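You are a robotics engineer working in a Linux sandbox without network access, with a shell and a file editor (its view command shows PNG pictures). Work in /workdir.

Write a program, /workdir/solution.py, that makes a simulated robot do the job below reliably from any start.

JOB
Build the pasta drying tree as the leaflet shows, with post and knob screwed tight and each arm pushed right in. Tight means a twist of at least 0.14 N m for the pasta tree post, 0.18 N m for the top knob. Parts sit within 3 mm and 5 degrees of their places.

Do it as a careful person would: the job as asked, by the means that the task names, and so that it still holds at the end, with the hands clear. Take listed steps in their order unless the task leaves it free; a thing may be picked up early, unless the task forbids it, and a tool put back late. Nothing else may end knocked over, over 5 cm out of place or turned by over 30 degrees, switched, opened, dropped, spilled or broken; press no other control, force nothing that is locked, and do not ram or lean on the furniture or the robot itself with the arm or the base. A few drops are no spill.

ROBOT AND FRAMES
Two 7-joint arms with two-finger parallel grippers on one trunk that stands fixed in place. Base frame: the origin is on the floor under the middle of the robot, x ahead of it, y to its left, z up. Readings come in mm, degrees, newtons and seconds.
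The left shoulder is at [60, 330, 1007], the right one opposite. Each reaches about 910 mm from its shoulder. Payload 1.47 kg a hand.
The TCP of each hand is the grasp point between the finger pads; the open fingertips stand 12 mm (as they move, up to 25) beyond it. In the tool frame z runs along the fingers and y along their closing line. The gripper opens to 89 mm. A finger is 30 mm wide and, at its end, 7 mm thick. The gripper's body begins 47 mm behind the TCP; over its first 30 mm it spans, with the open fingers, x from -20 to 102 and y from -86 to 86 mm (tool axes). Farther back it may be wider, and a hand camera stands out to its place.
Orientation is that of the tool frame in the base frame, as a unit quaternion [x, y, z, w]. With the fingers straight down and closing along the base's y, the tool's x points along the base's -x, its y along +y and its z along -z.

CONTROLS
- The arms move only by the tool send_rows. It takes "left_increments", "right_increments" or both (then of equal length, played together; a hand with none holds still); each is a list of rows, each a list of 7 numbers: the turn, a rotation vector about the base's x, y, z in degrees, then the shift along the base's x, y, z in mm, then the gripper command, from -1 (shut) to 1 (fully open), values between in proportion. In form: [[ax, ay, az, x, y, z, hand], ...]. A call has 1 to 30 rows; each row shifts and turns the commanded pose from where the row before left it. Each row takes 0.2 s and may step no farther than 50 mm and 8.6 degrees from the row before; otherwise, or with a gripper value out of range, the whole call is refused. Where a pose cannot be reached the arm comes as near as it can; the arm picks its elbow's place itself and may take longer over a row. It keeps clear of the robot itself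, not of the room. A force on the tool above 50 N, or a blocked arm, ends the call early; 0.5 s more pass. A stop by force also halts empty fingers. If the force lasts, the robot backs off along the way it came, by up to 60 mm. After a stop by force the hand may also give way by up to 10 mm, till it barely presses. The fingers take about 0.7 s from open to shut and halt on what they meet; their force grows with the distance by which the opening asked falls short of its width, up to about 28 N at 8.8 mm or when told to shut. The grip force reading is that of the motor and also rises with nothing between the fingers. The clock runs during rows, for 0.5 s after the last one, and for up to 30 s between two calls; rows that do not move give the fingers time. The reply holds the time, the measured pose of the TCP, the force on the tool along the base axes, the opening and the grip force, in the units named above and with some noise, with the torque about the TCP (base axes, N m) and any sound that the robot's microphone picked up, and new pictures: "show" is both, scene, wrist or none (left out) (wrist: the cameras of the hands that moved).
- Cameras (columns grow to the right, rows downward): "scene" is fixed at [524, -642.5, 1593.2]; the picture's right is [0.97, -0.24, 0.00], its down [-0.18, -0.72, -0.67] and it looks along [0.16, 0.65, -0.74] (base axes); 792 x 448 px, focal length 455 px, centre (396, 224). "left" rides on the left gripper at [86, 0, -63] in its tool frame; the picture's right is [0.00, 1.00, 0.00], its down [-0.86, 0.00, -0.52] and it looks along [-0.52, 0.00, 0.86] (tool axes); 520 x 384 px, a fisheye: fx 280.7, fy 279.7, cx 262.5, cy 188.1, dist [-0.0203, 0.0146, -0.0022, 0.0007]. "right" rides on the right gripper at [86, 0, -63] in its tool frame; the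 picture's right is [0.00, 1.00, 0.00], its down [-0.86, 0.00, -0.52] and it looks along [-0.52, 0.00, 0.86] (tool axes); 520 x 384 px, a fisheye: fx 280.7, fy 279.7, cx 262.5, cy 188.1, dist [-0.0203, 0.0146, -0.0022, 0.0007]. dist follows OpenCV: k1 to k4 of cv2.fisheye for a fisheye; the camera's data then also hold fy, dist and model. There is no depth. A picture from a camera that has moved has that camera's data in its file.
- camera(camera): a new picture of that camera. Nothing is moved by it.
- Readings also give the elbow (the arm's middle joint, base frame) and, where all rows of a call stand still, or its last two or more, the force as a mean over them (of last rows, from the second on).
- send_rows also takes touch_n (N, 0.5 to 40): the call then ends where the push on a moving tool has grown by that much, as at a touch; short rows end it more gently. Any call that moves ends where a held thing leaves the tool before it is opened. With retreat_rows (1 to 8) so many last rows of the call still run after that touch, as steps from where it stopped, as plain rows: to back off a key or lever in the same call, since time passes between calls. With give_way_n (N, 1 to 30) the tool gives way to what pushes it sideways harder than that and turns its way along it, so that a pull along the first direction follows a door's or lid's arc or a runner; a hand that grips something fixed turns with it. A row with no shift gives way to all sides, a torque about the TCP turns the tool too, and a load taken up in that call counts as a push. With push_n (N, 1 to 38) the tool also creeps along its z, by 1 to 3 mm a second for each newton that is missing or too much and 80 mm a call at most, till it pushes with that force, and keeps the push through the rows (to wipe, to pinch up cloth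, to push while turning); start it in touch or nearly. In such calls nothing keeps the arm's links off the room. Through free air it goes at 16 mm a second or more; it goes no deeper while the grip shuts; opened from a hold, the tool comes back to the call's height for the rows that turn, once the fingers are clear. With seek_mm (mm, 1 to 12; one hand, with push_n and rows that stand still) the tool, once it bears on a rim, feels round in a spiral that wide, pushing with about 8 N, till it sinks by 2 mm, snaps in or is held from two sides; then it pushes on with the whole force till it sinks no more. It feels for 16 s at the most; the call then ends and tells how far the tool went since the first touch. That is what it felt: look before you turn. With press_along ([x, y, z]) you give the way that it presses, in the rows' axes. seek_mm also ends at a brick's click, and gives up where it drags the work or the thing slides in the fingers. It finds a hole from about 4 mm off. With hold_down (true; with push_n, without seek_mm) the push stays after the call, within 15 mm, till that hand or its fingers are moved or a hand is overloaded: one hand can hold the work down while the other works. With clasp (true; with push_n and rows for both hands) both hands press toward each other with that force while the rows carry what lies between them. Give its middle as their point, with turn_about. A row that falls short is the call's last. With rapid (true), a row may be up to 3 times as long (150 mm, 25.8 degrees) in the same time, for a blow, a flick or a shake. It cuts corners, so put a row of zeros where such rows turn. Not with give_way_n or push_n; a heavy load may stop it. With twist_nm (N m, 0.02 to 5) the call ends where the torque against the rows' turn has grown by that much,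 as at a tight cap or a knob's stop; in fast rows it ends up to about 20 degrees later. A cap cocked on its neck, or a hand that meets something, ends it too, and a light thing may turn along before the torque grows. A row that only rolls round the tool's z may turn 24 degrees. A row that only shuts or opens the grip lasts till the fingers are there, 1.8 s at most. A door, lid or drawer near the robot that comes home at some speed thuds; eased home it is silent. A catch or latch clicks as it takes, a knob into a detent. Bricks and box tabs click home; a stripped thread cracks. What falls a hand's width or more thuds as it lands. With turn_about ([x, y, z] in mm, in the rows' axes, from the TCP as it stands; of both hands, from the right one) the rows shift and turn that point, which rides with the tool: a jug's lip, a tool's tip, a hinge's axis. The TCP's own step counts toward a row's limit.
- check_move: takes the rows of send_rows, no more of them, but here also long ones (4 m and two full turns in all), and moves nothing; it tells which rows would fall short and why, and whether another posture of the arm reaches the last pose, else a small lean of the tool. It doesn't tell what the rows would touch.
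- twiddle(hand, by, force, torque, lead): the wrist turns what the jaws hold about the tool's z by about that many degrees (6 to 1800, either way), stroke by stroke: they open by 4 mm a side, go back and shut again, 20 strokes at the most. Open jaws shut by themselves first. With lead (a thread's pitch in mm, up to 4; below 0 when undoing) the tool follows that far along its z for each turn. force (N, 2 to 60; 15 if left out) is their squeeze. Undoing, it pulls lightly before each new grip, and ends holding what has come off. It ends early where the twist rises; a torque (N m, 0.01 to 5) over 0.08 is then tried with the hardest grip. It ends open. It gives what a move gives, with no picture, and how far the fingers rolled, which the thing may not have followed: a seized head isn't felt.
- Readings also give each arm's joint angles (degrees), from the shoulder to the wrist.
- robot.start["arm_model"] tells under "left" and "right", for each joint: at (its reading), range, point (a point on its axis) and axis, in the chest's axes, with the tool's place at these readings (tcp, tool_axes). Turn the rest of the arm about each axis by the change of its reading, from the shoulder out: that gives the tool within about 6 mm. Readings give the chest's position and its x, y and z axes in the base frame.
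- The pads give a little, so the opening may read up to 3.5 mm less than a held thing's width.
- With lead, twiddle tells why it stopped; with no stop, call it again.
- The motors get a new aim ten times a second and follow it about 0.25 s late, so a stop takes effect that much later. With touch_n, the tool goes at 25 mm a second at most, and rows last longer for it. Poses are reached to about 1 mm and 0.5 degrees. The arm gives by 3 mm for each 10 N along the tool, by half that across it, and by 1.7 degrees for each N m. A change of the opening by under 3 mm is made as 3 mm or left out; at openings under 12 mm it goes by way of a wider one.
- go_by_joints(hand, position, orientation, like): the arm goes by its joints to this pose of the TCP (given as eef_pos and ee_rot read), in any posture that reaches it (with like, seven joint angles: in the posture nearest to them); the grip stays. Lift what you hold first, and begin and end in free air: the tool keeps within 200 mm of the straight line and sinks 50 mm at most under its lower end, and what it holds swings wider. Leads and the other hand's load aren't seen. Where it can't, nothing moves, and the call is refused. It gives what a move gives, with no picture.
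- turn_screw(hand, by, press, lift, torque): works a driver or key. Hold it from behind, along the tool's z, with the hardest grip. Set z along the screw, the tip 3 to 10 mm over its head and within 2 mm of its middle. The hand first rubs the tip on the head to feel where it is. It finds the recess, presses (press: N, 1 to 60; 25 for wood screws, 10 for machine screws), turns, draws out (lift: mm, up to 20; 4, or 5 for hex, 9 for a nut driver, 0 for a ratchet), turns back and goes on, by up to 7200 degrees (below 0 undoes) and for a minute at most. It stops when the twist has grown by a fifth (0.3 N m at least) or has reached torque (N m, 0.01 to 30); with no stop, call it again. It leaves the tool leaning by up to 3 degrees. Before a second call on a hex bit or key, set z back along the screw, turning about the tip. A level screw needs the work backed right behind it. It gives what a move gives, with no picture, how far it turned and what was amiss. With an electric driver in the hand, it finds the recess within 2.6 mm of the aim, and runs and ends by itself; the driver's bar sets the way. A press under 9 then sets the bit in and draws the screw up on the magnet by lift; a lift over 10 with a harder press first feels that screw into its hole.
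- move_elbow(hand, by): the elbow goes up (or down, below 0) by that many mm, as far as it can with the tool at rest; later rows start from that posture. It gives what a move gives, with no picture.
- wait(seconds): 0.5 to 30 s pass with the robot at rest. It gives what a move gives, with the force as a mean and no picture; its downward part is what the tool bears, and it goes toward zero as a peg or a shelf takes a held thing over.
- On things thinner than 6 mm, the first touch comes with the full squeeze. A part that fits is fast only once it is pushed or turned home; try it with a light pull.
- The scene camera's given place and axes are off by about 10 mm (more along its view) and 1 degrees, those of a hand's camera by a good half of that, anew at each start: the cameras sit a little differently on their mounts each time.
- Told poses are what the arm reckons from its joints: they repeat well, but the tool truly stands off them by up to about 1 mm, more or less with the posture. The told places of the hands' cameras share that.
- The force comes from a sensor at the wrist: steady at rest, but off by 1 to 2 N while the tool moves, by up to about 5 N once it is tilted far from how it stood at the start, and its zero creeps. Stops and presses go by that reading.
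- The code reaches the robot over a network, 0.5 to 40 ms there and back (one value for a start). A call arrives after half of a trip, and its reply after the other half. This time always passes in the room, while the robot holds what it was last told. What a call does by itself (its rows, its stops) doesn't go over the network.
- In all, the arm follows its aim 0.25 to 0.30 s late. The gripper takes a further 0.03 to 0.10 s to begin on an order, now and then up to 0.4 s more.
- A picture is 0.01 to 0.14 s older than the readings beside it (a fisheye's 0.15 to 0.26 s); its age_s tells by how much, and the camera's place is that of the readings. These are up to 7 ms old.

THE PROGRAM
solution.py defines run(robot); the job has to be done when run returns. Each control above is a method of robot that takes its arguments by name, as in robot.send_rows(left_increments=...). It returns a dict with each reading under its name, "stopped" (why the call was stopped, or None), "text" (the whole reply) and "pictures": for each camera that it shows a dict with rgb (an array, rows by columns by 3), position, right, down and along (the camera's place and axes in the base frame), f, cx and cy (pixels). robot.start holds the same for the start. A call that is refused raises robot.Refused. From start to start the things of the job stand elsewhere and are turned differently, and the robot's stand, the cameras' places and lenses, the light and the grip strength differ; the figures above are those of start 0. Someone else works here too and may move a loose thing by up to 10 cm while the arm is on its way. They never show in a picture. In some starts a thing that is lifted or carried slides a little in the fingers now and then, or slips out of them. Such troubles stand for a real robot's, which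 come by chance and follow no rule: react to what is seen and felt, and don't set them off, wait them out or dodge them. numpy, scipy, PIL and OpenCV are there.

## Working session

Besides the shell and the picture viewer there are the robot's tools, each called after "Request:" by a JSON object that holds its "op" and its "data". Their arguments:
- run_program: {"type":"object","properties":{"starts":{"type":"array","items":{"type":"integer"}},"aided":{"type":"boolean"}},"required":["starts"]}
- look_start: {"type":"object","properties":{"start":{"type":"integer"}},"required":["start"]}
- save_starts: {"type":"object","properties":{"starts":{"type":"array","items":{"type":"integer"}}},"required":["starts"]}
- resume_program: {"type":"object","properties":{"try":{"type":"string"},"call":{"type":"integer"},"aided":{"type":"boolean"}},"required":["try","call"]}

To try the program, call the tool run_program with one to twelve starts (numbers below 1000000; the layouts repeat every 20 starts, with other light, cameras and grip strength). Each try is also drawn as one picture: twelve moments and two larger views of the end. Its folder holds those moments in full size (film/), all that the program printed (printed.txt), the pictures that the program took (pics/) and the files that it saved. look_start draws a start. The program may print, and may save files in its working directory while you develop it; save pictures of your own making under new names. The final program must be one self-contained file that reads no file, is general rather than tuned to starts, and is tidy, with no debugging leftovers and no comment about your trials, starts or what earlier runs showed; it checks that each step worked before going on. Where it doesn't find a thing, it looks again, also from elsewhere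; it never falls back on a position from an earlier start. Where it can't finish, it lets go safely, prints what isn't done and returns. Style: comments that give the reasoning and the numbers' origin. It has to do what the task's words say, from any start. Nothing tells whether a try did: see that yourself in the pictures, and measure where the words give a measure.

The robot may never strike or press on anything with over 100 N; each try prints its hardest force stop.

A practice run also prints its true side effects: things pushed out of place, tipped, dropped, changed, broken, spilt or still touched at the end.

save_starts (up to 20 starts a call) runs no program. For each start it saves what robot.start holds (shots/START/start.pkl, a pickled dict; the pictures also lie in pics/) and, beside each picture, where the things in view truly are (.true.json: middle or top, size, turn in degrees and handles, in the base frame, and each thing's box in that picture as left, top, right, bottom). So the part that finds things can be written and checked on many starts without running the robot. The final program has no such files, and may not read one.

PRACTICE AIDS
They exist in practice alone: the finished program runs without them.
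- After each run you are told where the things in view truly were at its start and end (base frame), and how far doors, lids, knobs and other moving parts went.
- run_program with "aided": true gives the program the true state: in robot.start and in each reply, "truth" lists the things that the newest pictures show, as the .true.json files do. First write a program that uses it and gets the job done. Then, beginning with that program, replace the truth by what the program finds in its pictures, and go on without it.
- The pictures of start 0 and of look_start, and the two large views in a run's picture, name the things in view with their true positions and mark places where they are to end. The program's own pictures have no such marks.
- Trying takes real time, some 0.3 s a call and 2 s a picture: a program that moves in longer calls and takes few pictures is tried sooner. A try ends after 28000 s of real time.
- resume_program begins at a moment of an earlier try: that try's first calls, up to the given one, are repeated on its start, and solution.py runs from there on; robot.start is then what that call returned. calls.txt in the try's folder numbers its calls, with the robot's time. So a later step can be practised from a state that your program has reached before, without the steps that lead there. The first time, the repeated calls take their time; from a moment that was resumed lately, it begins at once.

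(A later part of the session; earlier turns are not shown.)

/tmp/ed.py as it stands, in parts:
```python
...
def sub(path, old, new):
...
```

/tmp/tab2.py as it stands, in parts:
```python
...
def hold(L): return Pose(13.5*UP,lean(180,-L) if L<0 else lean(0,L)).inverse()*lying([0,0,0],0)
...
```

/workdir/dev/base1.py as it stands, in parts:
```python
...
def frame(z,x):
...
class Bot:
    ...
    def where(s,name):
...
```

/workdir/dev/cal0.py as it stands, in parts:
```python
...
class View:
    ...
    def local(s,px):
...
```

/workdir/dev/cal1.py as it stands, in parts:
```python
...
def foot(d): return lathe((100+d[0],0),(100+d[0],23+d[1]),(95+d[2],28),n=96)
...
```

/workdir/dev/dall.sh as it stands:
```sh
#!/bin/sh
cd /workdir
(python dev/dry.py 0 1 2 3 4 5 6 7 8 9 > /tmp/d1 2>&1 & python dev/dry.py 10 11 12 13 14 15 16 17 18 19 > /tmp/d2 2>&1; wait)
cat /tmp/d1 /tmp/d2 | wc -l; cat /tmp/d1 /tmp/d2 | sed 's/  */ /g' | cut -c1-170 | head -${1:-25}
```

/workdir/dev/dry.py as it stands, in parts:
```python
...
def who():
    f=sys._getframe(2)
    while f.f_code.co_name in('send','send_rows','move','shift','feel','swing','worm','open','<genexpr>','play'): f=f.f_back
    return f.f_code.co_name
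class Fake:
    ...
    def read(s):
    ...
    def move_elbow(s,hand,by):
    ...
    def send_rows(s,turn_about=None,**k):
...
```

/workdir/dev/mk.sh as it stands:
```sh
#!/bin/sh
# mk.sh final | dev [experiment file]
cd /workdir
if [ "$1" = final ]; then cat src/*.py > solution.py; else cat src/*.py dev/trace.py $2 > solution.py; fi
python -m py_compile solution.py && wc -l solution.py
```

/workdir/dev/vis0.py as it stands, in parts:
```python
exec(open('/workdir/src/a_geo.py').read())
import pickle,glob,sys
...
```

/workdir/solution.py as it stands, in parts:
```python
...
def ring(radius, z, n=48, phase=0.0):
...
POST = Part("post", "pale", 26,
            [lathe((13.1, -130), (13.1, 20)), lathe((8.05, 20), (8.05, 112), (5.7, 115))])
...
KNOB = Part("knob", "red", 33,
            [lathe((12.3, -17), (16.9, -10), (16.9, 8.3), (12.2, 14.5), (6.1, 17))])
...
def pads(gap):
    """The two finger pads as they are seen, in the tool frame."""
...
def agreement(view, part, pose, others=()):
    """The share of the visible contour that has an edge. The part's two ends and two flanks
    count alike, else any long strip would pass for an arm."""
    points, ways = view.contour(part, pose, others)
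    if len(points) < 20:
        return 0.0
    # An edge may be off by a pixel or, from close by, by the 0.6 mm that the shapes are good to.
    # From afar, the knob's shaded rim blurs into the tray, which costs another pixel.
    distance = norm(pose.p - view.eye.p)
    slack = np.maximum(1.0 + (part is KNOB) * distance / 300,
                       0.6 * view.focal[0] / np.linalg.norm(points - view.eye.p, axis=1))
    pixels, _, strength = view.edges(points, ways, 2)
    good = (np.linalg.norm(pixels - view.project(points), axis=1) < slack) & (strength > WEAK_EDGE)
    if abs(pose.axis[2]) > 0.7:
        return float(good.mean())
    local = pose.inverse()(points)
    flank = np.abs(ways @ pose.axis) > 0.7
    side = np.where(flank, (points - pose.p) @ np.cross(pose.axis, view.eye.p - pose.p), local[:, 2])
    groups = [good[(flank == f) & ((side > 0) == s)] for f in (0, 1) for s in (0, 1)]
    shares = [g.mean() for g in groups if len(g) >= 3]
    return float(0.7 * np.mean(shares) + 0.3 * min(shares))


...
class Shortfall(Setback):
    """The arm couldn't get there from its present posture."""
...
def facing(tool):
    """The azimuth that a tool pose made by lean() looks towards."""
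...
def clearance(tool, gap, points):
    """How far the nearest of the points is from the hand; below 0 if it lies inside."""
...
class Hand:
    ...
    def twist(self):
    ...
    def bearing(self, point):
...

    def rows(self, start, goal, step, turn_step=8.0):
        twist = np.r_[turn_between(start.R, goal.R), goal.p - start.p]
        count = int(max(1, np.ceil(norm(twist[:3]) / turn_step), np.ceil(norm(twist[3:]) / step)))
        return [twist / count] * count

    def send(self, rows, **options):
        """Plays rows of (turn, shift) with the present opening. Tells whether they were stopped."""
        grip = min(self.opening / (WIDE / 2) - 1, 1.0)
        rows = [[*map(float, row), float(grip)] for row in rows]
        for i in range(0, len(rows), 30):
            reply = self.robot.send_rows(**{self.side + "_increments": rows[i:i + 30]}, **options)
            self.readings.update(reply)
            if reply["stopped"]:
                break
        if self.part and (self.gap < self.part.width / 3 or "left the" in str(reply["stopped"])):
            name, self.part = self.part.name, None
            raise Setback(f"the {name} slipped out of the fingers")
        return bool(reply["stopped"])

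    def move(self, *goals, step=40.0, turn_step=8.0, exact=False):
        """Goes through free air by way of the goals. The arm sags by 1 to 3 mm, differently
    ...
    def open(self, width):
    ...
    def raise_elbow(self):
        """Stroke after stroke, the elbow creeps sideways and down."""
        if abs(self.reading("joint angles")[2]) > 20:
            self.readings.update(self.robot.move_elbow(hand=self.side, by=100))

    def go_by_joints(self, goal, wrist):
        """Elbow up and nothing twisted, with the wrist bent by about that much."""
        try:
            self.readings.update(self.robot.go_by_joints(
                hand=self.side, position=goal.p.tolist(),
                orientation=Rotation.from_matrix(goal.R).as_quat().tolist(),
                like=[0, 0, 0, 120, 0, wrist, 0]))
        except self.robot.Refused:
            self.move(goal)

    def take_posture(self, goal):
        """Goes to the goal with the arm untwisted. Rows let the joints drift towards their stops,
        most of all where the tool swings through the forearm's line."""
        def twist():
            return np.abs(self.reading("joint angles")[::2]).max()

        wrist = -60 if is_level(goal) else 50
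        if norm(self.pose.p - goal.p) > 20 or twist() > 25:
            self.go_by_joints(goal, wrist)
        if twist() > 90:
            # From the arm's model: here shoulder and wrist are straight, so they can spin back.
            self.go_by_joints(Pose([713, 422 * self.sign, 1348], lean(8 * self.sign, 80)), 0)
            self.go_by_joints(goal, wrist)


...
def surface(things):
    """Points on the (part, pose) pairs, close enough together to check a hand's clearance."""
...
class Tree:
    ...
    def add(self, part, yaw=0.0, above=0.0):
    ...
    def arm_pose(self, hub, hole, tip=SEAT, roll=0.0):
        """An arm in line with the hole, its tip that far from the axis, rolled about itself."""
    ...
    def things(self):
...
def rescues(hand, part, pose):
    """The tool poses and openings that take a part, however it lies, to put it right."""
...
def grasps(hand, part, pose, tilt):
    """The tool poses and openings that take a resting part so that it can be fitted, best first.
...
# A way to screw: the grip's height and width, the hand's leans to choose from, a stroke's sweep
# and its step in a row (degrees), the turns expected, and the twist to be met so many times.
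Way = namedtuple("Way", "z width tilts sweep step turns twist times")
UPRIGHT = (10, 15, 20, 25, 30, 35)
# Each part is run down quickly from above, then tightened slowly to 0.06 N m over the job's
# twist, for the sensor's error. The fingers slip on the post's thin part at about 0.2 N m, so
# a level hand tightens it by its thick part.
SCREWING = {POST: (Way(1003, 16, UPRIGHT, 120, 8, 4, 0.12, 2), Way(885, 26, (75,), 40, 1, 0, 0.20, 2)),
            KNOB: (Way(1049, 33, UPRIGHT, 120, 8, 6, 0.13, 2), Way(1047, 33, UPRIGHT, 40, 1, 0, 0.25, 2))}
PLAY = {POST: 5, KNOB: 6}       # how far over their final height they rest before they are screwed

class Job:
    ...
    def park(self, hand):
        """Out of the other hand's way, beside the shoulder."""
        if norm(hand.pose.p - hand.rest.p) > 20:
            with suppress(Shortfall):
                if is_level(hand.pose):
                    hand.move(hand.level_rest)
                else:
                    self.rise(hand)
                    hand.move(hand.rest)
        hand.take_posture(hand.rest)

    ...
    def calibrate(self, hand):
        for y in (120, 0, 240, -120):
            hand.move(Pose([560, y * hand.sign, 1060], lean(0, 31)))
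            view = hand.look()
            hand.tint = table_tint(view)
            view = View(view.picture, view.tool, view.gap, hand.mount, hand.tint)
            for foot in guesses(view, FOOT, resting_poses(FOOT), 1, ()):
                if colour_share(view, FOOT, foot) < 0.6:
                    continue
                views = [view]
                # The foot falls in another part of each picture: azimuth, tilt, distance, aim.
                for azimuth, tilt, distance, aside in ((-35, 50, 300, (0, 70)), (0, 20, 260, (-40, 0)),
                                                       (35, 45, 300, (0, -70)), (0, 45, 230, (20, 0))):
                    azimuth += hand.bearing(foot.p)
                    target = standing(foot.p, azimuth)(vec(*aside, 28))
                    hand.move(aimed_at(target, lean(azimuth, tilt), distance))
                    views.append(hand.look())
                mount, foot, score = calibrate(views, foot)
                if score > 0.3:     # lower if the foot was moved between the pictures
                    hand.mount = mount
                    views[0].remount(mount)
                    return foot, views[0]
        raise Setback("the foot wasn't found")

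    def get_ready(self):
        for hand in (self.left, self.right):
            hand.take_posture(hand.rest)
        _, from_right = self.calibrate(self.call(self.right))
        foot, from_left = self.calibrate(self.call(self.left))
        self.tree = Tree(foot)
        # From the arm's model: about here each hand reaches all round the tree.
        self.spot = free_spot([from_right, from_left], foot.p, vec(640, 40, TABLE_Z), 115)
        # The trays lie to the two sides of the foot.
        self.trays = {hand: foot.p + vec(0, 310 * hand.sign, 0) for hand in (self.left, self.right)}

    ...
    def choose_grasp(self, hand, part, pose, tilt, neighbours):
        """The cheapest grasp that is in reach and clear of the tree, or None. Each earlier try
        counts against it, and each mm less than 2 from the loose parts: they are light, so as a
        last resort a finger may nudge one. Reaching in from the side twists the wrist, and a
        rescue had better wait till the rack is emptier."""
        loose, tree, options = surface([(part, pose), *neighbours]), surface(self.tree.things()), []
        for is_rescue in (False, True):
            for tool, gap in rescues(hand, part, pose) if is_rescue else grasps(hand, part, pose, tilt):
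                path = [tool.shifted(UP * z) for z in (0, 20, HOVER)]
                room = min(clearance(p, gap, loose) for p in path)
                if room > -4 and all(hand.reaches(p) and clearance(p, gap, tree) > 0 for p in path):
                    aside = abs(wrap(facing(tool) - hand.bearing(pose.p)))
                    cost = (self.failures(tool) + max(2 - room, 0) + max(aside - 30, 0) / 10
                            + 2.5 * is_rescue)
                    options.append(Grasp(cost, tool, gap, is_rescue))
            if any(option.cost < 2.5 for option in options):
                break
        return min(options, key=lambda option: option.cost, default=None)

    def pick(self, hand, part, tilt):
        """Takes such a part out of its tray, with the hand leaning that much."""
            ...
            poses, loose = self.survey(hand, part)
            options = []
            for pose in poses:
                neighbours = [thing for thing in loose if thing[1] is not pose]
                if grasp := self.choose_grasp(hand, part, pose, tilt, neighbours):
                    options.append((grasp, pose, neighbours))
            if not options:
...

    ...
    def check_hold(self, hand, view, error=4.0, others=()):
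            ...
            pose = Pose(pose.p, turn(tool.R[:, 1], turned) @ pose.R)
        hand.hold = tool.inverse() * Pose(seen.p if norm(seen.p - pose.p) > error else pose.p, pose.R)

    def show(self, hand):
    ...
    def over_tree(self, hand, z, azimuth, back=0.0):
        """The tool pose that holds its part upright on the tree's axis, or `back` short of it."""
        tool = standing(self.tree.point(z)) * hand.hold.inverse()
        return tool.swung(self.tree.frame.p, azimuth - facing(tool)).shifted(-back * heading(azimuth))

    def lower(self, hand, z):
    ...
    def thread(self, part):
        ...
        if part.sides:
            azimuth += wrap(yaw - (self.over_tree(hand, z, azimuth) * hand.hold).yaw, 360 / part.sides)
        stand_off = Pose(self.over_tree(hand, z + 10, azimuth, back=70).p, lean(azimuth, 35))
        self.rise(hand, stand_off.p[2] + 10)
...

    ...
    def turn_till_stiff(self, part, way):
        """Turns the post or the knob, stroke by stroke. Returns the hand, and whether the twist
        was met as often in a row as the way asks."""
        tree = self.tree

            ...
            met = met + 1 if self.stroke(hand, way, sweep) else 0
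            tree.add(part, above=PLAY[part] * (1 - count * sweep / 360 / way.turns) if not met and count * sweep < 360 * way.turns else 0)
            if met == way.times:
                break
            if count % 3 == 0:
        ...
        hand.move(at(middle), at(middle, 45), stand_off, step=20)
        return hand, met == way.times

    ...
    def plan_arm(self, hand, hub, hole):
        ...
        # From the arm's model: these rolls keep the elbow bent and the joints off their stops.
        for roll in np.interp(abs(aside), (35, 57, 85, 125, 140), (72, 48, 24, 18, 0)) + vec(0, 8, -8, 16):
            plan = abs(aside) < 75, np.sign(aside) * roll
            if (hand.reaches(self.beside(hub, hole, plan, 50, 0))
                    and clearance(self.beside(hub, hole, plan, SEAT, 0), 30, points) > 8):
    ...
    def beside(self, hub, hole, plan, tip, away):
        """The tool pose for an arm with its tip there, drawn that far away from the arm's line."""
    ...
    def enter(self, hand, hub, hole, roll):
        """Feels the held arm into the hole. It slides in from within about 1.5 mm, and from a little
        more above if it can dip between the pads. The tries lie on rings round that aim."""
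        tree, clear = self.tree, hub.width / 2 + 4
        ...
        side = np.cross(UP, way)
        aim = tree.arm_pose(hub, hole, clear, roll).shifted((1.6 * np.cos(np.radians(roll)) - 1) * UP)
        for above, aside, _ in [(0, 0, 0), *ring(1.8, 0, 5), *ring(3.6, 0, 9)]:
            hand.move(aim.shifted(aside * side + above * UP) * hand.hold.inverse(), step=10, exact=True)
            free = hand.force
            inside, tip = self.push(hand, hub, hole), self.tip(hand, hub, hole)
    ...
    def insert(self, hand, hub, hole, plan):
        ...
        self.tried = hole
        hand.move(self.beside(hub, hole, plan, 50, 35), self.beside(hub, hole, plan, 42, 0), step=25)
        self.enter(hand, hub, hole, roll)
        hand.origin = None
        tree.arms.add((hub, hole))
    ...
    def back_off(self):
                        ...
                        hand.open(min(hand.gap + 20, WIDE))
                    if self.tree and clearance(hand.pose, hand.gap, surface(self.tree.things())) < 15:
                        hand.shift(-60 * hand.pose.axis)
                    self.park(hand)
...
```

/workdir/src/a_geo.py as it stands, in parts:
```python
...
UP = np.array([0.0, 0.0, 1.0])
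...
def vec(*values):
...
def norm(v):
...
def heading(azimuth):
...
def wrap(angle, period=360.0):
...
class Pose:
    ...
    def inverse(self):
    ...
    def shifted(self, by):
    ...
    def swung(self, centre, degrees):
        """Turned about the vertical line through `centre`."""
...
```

```bash
cd /workdir && cp -r src old/src_v9 && cat /tmp/ed.py && cat > /tmp/e1.py <<'EOF'
exec(open('/tmp/ed.py').read())
A='/workdir/src/a_geo.py'
s=open(A).read()
open(A,'w').write('''"""Builds the pasta drying tree in the leaflet's order: the post screwed into the foot; the
six-sided hub, the spacer and the square hub on the post; the knob screwed on; then the six long
arms and the four short ones.

The hand cameras are calibrated on the foot. Each part is found by its colour and fitted to the
picture's edges, looked at again just before it is gripped and before it is fitted, set by touch,
and checked in a picture. A step that fails is backed out of and tried again.
Units: mm, degrees, N, N m.
"""
'''+s)
sub(C,'''    side = np.where(flank, (points - pose.p) @ np.cross(pose.axis, view.eye.p - pose.p), local[:, 2])
''','''    across = np.cross(pose.axis, view.eye.p - pose.p)
    side = (points - pose.p) @ np.column_stack([pose.axis, across]) > 0
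''')
sub(C,'''    local = pose.inverse()(points)
    flank = np.abs''','''    flank = np.abs''')
sub(C,'''    groups = [good[(flank == f) & ((side > 0) == s)] for f in (0, 1) for s in (0, 1)]
''','''    groups = [good[(flank == f) & (side[:, f] == s)] for f in (0, 1) for s in (0, 1)]
''')
sub(D,'''    def rows(self, start, goal''','''    def order(self, control, **details):
        """Calls one of the robot's controls and keeps its readings."""
        try:
            reply = control(**details)
        except self.robot.Refused as refusal:
            raise Shortfall(f"a move of the {self.side} hand was refused") from refusal
        self.readings.update(reply)
        return reply

    def rows(self, start, goal''')
sub(D,'''            reply = self.robot.send_rows(**{self.side + "_increments": rows[i:i + 30]}, **options)
            self.readings.update(reply)
''','''            options[self.side + "_increments"] = rows[i:i + 30]
            reply = self.order(self.robot.send_rows, **options)
''')
sub(D,'''            self.readings.update(self.robot.move_elbow(hand=self.side, by=100))
''','''            with suppress(Shortfall):
                self.order(self.robot.move_elbow, hand=self.side, by=100)
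''')
sub(D,'''            self.readings.update(self.robot.go_by_joints(
                hand=self.side, position=goal.p.tolist(),
                orientation=Rotation.from_matrix(goal.R).as_quat().tolist(),
                like=[0, 0, 0, 120, 0, wrist, 0]))
        except self.robot.Refused:
''','''            self.order(self.robot.go_by_joints, hand=self.side, position=goal.p.tolist(),
                       orientation=Rotation.from_matrix(goal.R).as_quat().tolist(),
                       like=[0, 0, 0, 120, 0, wrist, 0])
        except Shortfall:
''')
sub(D,'''        if twist() > 90:
''','''        if twist() > 90 and not self.part:
''')
sub(F,'''SCREWING = {POST: (Way(1003, 16, UPRIGHT, 120, 8, 4, 0.12, 2), Way(885, 26, (75,), 40, 1, 0, 0.20, 2)),
            KNOB: (Way(1049, 33, UPRIGHT, 120, 8, 6, 0.13, 2), Way(1047, 33, UPRIGHT, 40, 1, 0, 0.25, 2))}
''','''SCREWING = {POST: (Way(1003, 16, UPRIGHT, 120, 8, 4, 0.12), Way(885, 26, (75,), 40, 1, 0, 0.20)),
            KNOB: (Way(1049, 33, UPRIGHT, 120, 8, 6, 0.13), Way(1047, 33, UPRIGHT, 40, 1, 0, 0.25))}
''')
sub(F,'''the turns expected, and the twist to be met so many times.
Way = namedtuple("Way", "z width tilts sweep step turns twist times")''','''the turns expected, and the twist to be met.
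Way = namedtuple("Way", "z width tilts sweep step turns twist")''')
sub(F,'''# Each part is run down quickly from above, then tightened slowly to 0.06 N m over the job's
# twist, for the sensor's error. The fingers slip on the post's thin part at about 0.2 N m, so
# a level hand tightens it by its thick part.''','''# Each part is run down quickly from above, then tightened slowly to 0.06 N m or more over the
# job's twist, for the sensor's error. The fingers slip on the post's thin part at about 0.2 N m,
# so a level hand tightens it by its thick part.''')
sub(F,'''                # The foot falls in another part of each picture: azimuth, tilt, distance, aim.
                for azimuth, tilt, distance, aside in ((-35, 50, 300, (0, 70)), (0, 20, 260, (-40, 0)),
                                                       (35, 45, 300, (0, -70)), (0, 45, 230, (20, 0))):
''','''                # The foot falls in another part of each picture.
                for azimuth, tilt, distance, aside in (
                        (-35, 50, 300, (0, 70)), (0, 20, 260, (-40, 0)),
                        (35, 45, 300, (0, -70)), (0, 45, 230, (20, 0))):
''')
sub(F,'''            for tool, gap in rescues(hand, part, pose) if is_rescue else grasps(hand, part, pose, tilt):
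''','''            choices = rescues(hand, part, pose) if is_rescue else grasps(hand, part, pose, tilt)
            for tool, gap in choices:
''')
sub(F,'''        hand.hold = tool.inverse() * Pose(seen.p if norm(seen.p - pose.p) > error else pose.p, pose.R)
''','''        if norm(seen.p - pose.p) > error:
            pose = Pose(seen.p, pose.R)
        hand.hold = tool.inverse() * pose
''')
sub(F,'''        return tool.swung(self.tree.frame.p, azimuth - facing(tool)).shifted(-back * heading(azimuth))
''','''        tool = tool.swung(self.tree.frame.p, azimuth - facing(tool))
        return tool.shifted(-back * heading(azimuth))
''')
sub(F,'''            azimuth += wrap(yaw - (self.over_tree(hand, z, azimuth) * hand.hold).yaw, 360 / part.sides)
''','''            held = self.over_tree(hand, z, azimuth) * hand.hold
            azimuth += wrap(yaw - held.yaw, 360 / part.sides)
''')
sub(F,'''        was met as often in a row as the way asks."""''','''        was met twice in a row."""''')
sub(F,'''        options = []
        for tilt in way.tilts:
            for hand in (self.left, self.right):
                azimuths = hand.bearing(tree.frame.p) + np.arange(-way.sweep / 2, way.sweep / 2 + 1, 4)
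''','''        options, fan = [], np.arange(-way.sweep / 2, way.sweep / 2 + 1, 4)
        for tilt in way.tilts:
            for hand in (self.left, self.right):
                azimuths = hand.bearing(tree.frame.p) + fan
''')
sub(F,'''            tree.add(part, above=PLAY[part] * (1 - count * sweep / 360 / way.turns) if not met and count * sweep < 360 * way.turns else 0)
            if met == way.times:
''','''            to_go = 0 if met or not way.turns else max(1 - count * sweep / 360 / way.turns, 0)
            tree.add(part, above=PLAY[part] * to_go)
            if met == 2:
''')
sub(F,'''        return hand, met == way.times''','''        return hand, met == 2''')
sub(F,'''        for roll in np.interp(abs(aside), (35, 57, 85, 125, 140), (72, 48, 24, 18, 0)) + vec(0, 8, -8, 16):
            plan = abs(aside) < 75, np.sign(aside) * roll
''','''        roll = np.interp(abs(aside), (35, 57, 85, 125, 140), (72, 48, 24, 18, 0))
        for more in (0, 8, -8, 16):
            plan = abs(aside) < 75, np.sign(aside) * (roll + more)
''')
sub(F,'''        """Feels the held arm into the hole. It slides in from within about 1.5 mm, and from a little
        more above if it can dip between the pads. The tries lie on rings round that aim."""''','''        """Feels the held arm into the hole. It slides in from within about 1.5 mm, and from a
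        little more above if it can dip between the pads. The tries lie on rings round that aim."""''')
sub(F,'''        aim = tree.arm_pose(hub, hole, clear, roll).shifted((1.6 * np.cos(np.radians(roll)) - 1) * UP)
        for above, aside, _ in [(0, 0, 0), *ring(1.8, 0, 5), *ring(3.6, 0, 9)]:
            hand.move(aim.shifted(aside * side + above * UP) * hand.hold.inverse(), step=10, exact=True)
''','''        aim = tree.arm_pose(hub, hole, clear, roll) * hand.hold.inverse()
        aim = aim.shifted((1.6 * np.cos(np.radians(roll)) - 1) * UP)
        for above, aside, _ in [(0, 0, 0), *ring(1.8, 0, 5), *ring(3.6, 0, 9)]:
            hand.move(aim.shifted(aside * side + above * UP), step=10, exact=True)
''')
sub(F,'''        hand.move(self.beside(hub, hole, plan, 50, 35), self.beside(hub, hole, plan, 42, 0), step=25)
''','''        hand.move(self.beside(hub, hole, plan, 50, 35), self.beside(hub, hole, plan, 42, 0),
                  step=25)
''')
sub(F,'''                    if self.tree and clearance(hand.pose, hand.gap, surface(self.tree.things())) < 15:
''','''                    if clearance(hand.pose, hand.gap, tree) < 15:
''')
sub(F,'''        for hand in (self.left, self.right):
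            for _ in range(3):
                with suppress(Setback):''','''        tree = surface(self.tree.things() if self.tree else [])
        for hand in (self.left, self.right):
            for _ in range(3):
                with suppress(Setback):''')
EOF
python /tmp/e1.py && dev/mk.sh final && awk 'length>100 {print FILENAME":"FNR": "length}' src/*.py; diff <(cat old/src_v9/*.py) solution.py | head -220
```

```text
import re
def sub(path, old, new):
    s=open(path).read(); assert s.count(old)==1,(path,old,s.count(old)); open(path,'w').write(s.replace(old,new))
def cut(path, start, end, new):
    s=open(path).read(); assert s.count(start)==1,(start,s.count(start)); i=s.index(start); j=len(s) if end is None else s.index(end,i); open(path,'w').write(s[:i]+new+s[j:])
E='/workdir/src/e_tree.py'; F='/workdir/src/f_job.py'; D='/workdir/src/d_hand.py'; C='/workdir/src/c_view.py'
1754 solution.py
0a1,9
> """Builds the pasta drying tree in the leaflet's order: the post screwed into the foot; the
> six-sided hub, the spacer and the square hub on the post; the knob screwed on; then the six long
> arms and the four short ones.
> 
> The hand cameras are calibrated on the foot. Each part is found by its colour and fitted to the
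> picture's edges, looked at again just before it is gripped and before it is fitted, set by touch,
> and checked in a picture. A step that fails is backed out of and tried again.
> Units: mm, degrees, N, N m.
> """
364d372
<     local = pose.inverse()(points)
366,367c374,376
<     side = np.where(flank, (points - pose.p) @ np.cross(pose.axis, view.eye.p - pose.p), local[:, 2])
<     groups = [good[(flank == f) & ((side > 0) == s)] for f in (0, 1) for s in (0, 1)]
---
>     across = np.cross(pose.axis, view.eye.p - pose.p)
>     side = (points - pose.p) @ np.column_stack([pose.axis, across]) > 0
>     groups = [good[(flank == f) & (side[:, f] == s)] for f in (0, 1) for s in (0, 1)]
682a692,700
>     def order(self, control, **details):
>         """Calls one of the robot's controls and keeps its readings."""
>         try:
>             reply = control(**details)
>         except self.robot.Refused as refusal:
>             raise Shortfall(f"a move of the {self.side} hand was refused") from refusal
>         self.readings.update(reply)
>         return reply
> 
693,694c711,712
<             reply = self.robot.send_rows(**{self.side + "_increments": rows[i:i + 30]}, **options)
<             self.readings.update(reply)
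---
>             options[self.side + "_increments"] = rows[i:i + 30]
>             reply = self.order(self.robot.send_rows, **options)
778c796,797
<             self.readings.update(self.robot.move_elbow(hand=self.side, by=100))
---
>             with suppress(Shortfall):
>                 self.order(self.robot.move_elbow, hand=self.side, by=100)
783,787c802,805
<             self.readings.update(self.robot.go_by_joints(
<                 hand=self.side, position=goal.p.tolist(),
<                 orientation=Rotation.from_matrix(goal.R).as_quat().tolist(),
<                 like=[0, 0, 0, 120, 0, wrist, 0]))
<         except self.robot.Refused:
---
>             self.order(self.robot.go_by_joints, hand=self.side, position=goal.p.tolist(),
>                        orientation=Rotation.from_matrix(goal.R).as_quat().tolist(),
>                        like=[0, 0, 0, 120, 0, wrist, 0])
>         except Shortfall:
799c817
<         if twist() > 90:
---
>         if twist() > 90 and not self.part:
1019,1020c1037,1038
< # and its step in a row (degrees), the turns expected, and the twist to be met so many times.
< Way = namedtuple("Way", "z width tilts sweep step turns twist times")
---
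> # and its step in a row (degrees), the turns expected, and the twist to be met.
> Way = namedtuple("Way", "z width tilts sweep step turns twist")
1022,1026c1040,1044
< # Each part is run down quickly from above, then tightened slowly to 0.06 N m over the job's
< # twist, for the sensor's error. The fingers slip on the post's thin part at about 0.2 N m, so
< # a level hand tightens it by its thick part.
< SCREWING = {POST: (Way(1003, 16, UPRIGHT, 120, 8, 4, 0.12, 2), Way(885, 26, (75,), 40, 1, 0, 0.20, 2)),
<             KNOB: (Way(1049, 33, UPRIGHT, 120, 8, 6, 0.13, 2), Way(1047, 33, UPRIGHT, 40, 1, 0, 0.25, 2))}
---
> # Each part is run down quickly from above, then tightened slowly to 0.06 N m or more over the
> # job's twist, for the sensor's error. The fingers slip on the post's thin part at about 0.2 N m,
> # so a level hand tightens it by its thick part.
> SCREWING = {POST: (Way(1003, 16, UPRIGHT, 120, 8, 4, 0.12), Way(885, 26, (75,), 40, 1, 0, 0.20)),
>             KNOB: (Way(1049, 33, UPRIGHT, 120, 8, 6, 0.13), Way(1047, 33, UPRIGHT, 40, 1, 0, 0.25))}
1079,1081c1097,1100
<                 # The foot falls in another part of each picture: azimuth, tilt, distance, aim.
<                 for azimuth, tilt, distance, aside in ((-35, 50, 300, (0, 70)), (0, 20, 260, (-40, 0)),
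<                                                        (35, 45, 300, (0, -70)), (0, 45, 230, (20, 0))):
---
>                 # The foot falls in another part of each picture.
>                 for azimuth, tilt, distance, aside in (
>                         (-35, 50, 300, (0, 70)), (0, 20, 260, (-40, 0)),
>                         (35, 45, 300, (0, -70)), (0, 45, 230, (20, 0))):
1139c1158,1159
<             for tool, gap in rescues(hand, part, pose) if is_rescue else grasps(hand, part, pose, tilt):
---
>             choices = rescues(hand, part, pose) if is_rescue else grasps(hand, part, pose, tilt)
>             for tool, gap in choices:
1239c1259,1261
<         hand.hold = tool.inverse() * Pose(seen.p if norm(seen.p - pose.p) > error else pose.p, pose.R)
---
>         if norm(seen.p - pose.p) > error:
>             pose = Pose(seen.p, pose.R)
>         hand.hold = tool.inverse() * pose
1288c1310,1311
<         return tool.swung(self.tree.frame.p, azimuth - facing(tool)).shifted(-back * heading(azimuth))
---
>         tool = tool.swung(self.tree.frame.p, azimuth - facing(tool))
>         return tool.shifted(-back * heading(azimuth))
1411c1434,1435
<             azimuth += wrap(yaw - (self.over_tree(hand, z, azimuth) * hand.hold).yaw, 360 / part.sides)
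---
>             held = self.over_tree(hand, z, azimuth) * hand.hold
>             azimuth += wrap(yaw - held.yaw, 360 / part.sides)
1460c1484
<         was met as often in a row as the way asks."""
---
>         was met twice in a row."""
1468c1492
<         options = []
---
>         options, fan = [], np.arange(-way.sweep / 2, way.sweep / 2 + 1, 4)
1471c1495
<                 azimuths = hand.bearing(tree.frame.p) + np.arange(-way.sweep / 2, way.sweep / 2 + 1, 4)
---
>                 azimuths = hand.bearing(tree.frame.p) + fan
1489,1490c1513,1515
<             tree.add(part, above=PLAY[part] * (1 - count * sweep / 360 / way.turns) if not met and count * sweep < 360 * way.turns else 0)
<             if met == way.times:
---
>             to_go = 0 if met or not way.turns else max(1 - count * sweep / 360 / way.turns, 0)
>             tree.add(part, above=PLAY[part] * to_go)
>             if met == 2:
1497c1522
<         return hand, met == way.times
---
>         return hand, met == 2
1521,1522c1546,1548
<         for roll in np.interp(abs(aside), (35, 57, 85, 125, 140), (72, 48, 24, 18, 0)) + vec(0, 8, -8, 16):
<             plan = abs(aside) < 75, np.sign(aside) * roll
---
>         roll = np.interp(abs(aside), (35, 57, 85, 125, 140), (72, 48, 24, 18, 0))
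>         for more in (0, 8, -8, 16):
>             plan = abs(aside) < 75, np.sign(aside) * (roll + more)
1559,1560c1585,1586
<         """Feels the held arm into the hole. It slides in from within about 1.5 mm, and from a little
<         more above if it can dip between the pads. The tries lie on rings round that aim."""
---
>         """Feels the held arm into the hole. It slides in from within about 1.5 mm, and from a
>         little more above if it can dip between the pads. The tries lie on rings round that aim."""
1564c1590,1591
<         aim = tree.arm_pose(hub, hole, clear, roll).shifted((1.6 * np.cos(np.radians(roll)) - 1) * UP)
---
>         aim = tree.arm_pose(hub, hole, clear, roll) * hand.hold.inverse()
>         aim = aim.shifted((1.6 * np.cos(np.radians(roll)) - 1) * UP)
1566c1593
<             hand.move(aim.shifted(aside * side + above * UP) * hand.hold.inverse(), step=10, exact=True)
---
>             hand.move(aim.shifted(aside * side + above * UP), step=10, exact=True)
1634c1661,1662
<         hand.move(self.beside(hub, hole, plan, 50, 35), self.beside(hub, hole, plan, 42, 0), step=25)
---
>         hand.move(self.beside(hub, hole, plan, 50, 35), self.beside(hub, hole, plan, 42, 0),
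>                   step=25)
1674a1703
>         tree = surface(self.tree.things() if self.tree else [])
1682c1711
<                     if self.tree and clearance(hand.pose, hand.gap, surface(self.tree.things())) < 15:
---
>                     if clearance(hand.pose, hand.gap, tree) < 15:
```

```bash
cd /workdir && sed -i "s/in('send','send_rows',/in('order','send','send_rows',/" dev/dry.py && time dev/dall.sh 30
```

```text
8
4 long arm 3 | sv 8 park [-70. 0. 86. 109. -0. 40. -1.]
5 finding the foot | sv 8 calibrate [ 62. 23. -45. 120. -76. -12. 88.]
7 the six-sided hub on the post | limit 2 take [ -19. 27. 24. 130. 144. 29. -173.] | speed -49 pick [-25. 18. 41. 132. 69. -0. -89.]
8 the post on the foot | limit 9 lower [ 17. 55. 5. 122. -1. -86. -4.]
8 long arm 3 | sv 4 park [-73. 1. 89. 109. -2. 40. 0.]
10 the post on the foot | err -1 rise [ 41. 22. -31. 113. -97. -16. 97.] | sv 7 rise [ 41. 22. -31. 113. -97. -16. 97.]
11 the post on the foot | sv 8 rise [ 43. 22. -32. 112. -97. -17. 97.]
14 the post on the foot | sv 10 rise [ 17. 19. -3. 120. -68. -8. 62.]
real	3m14.892s
user	6m9.707s
sys	0m8.610s
```

```bash
cd /workdir && dev/mk.sh final && cp -r src old/src_v10 && cp solution.py old/solution_v10.py
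```

```text
1754 solution.py
```

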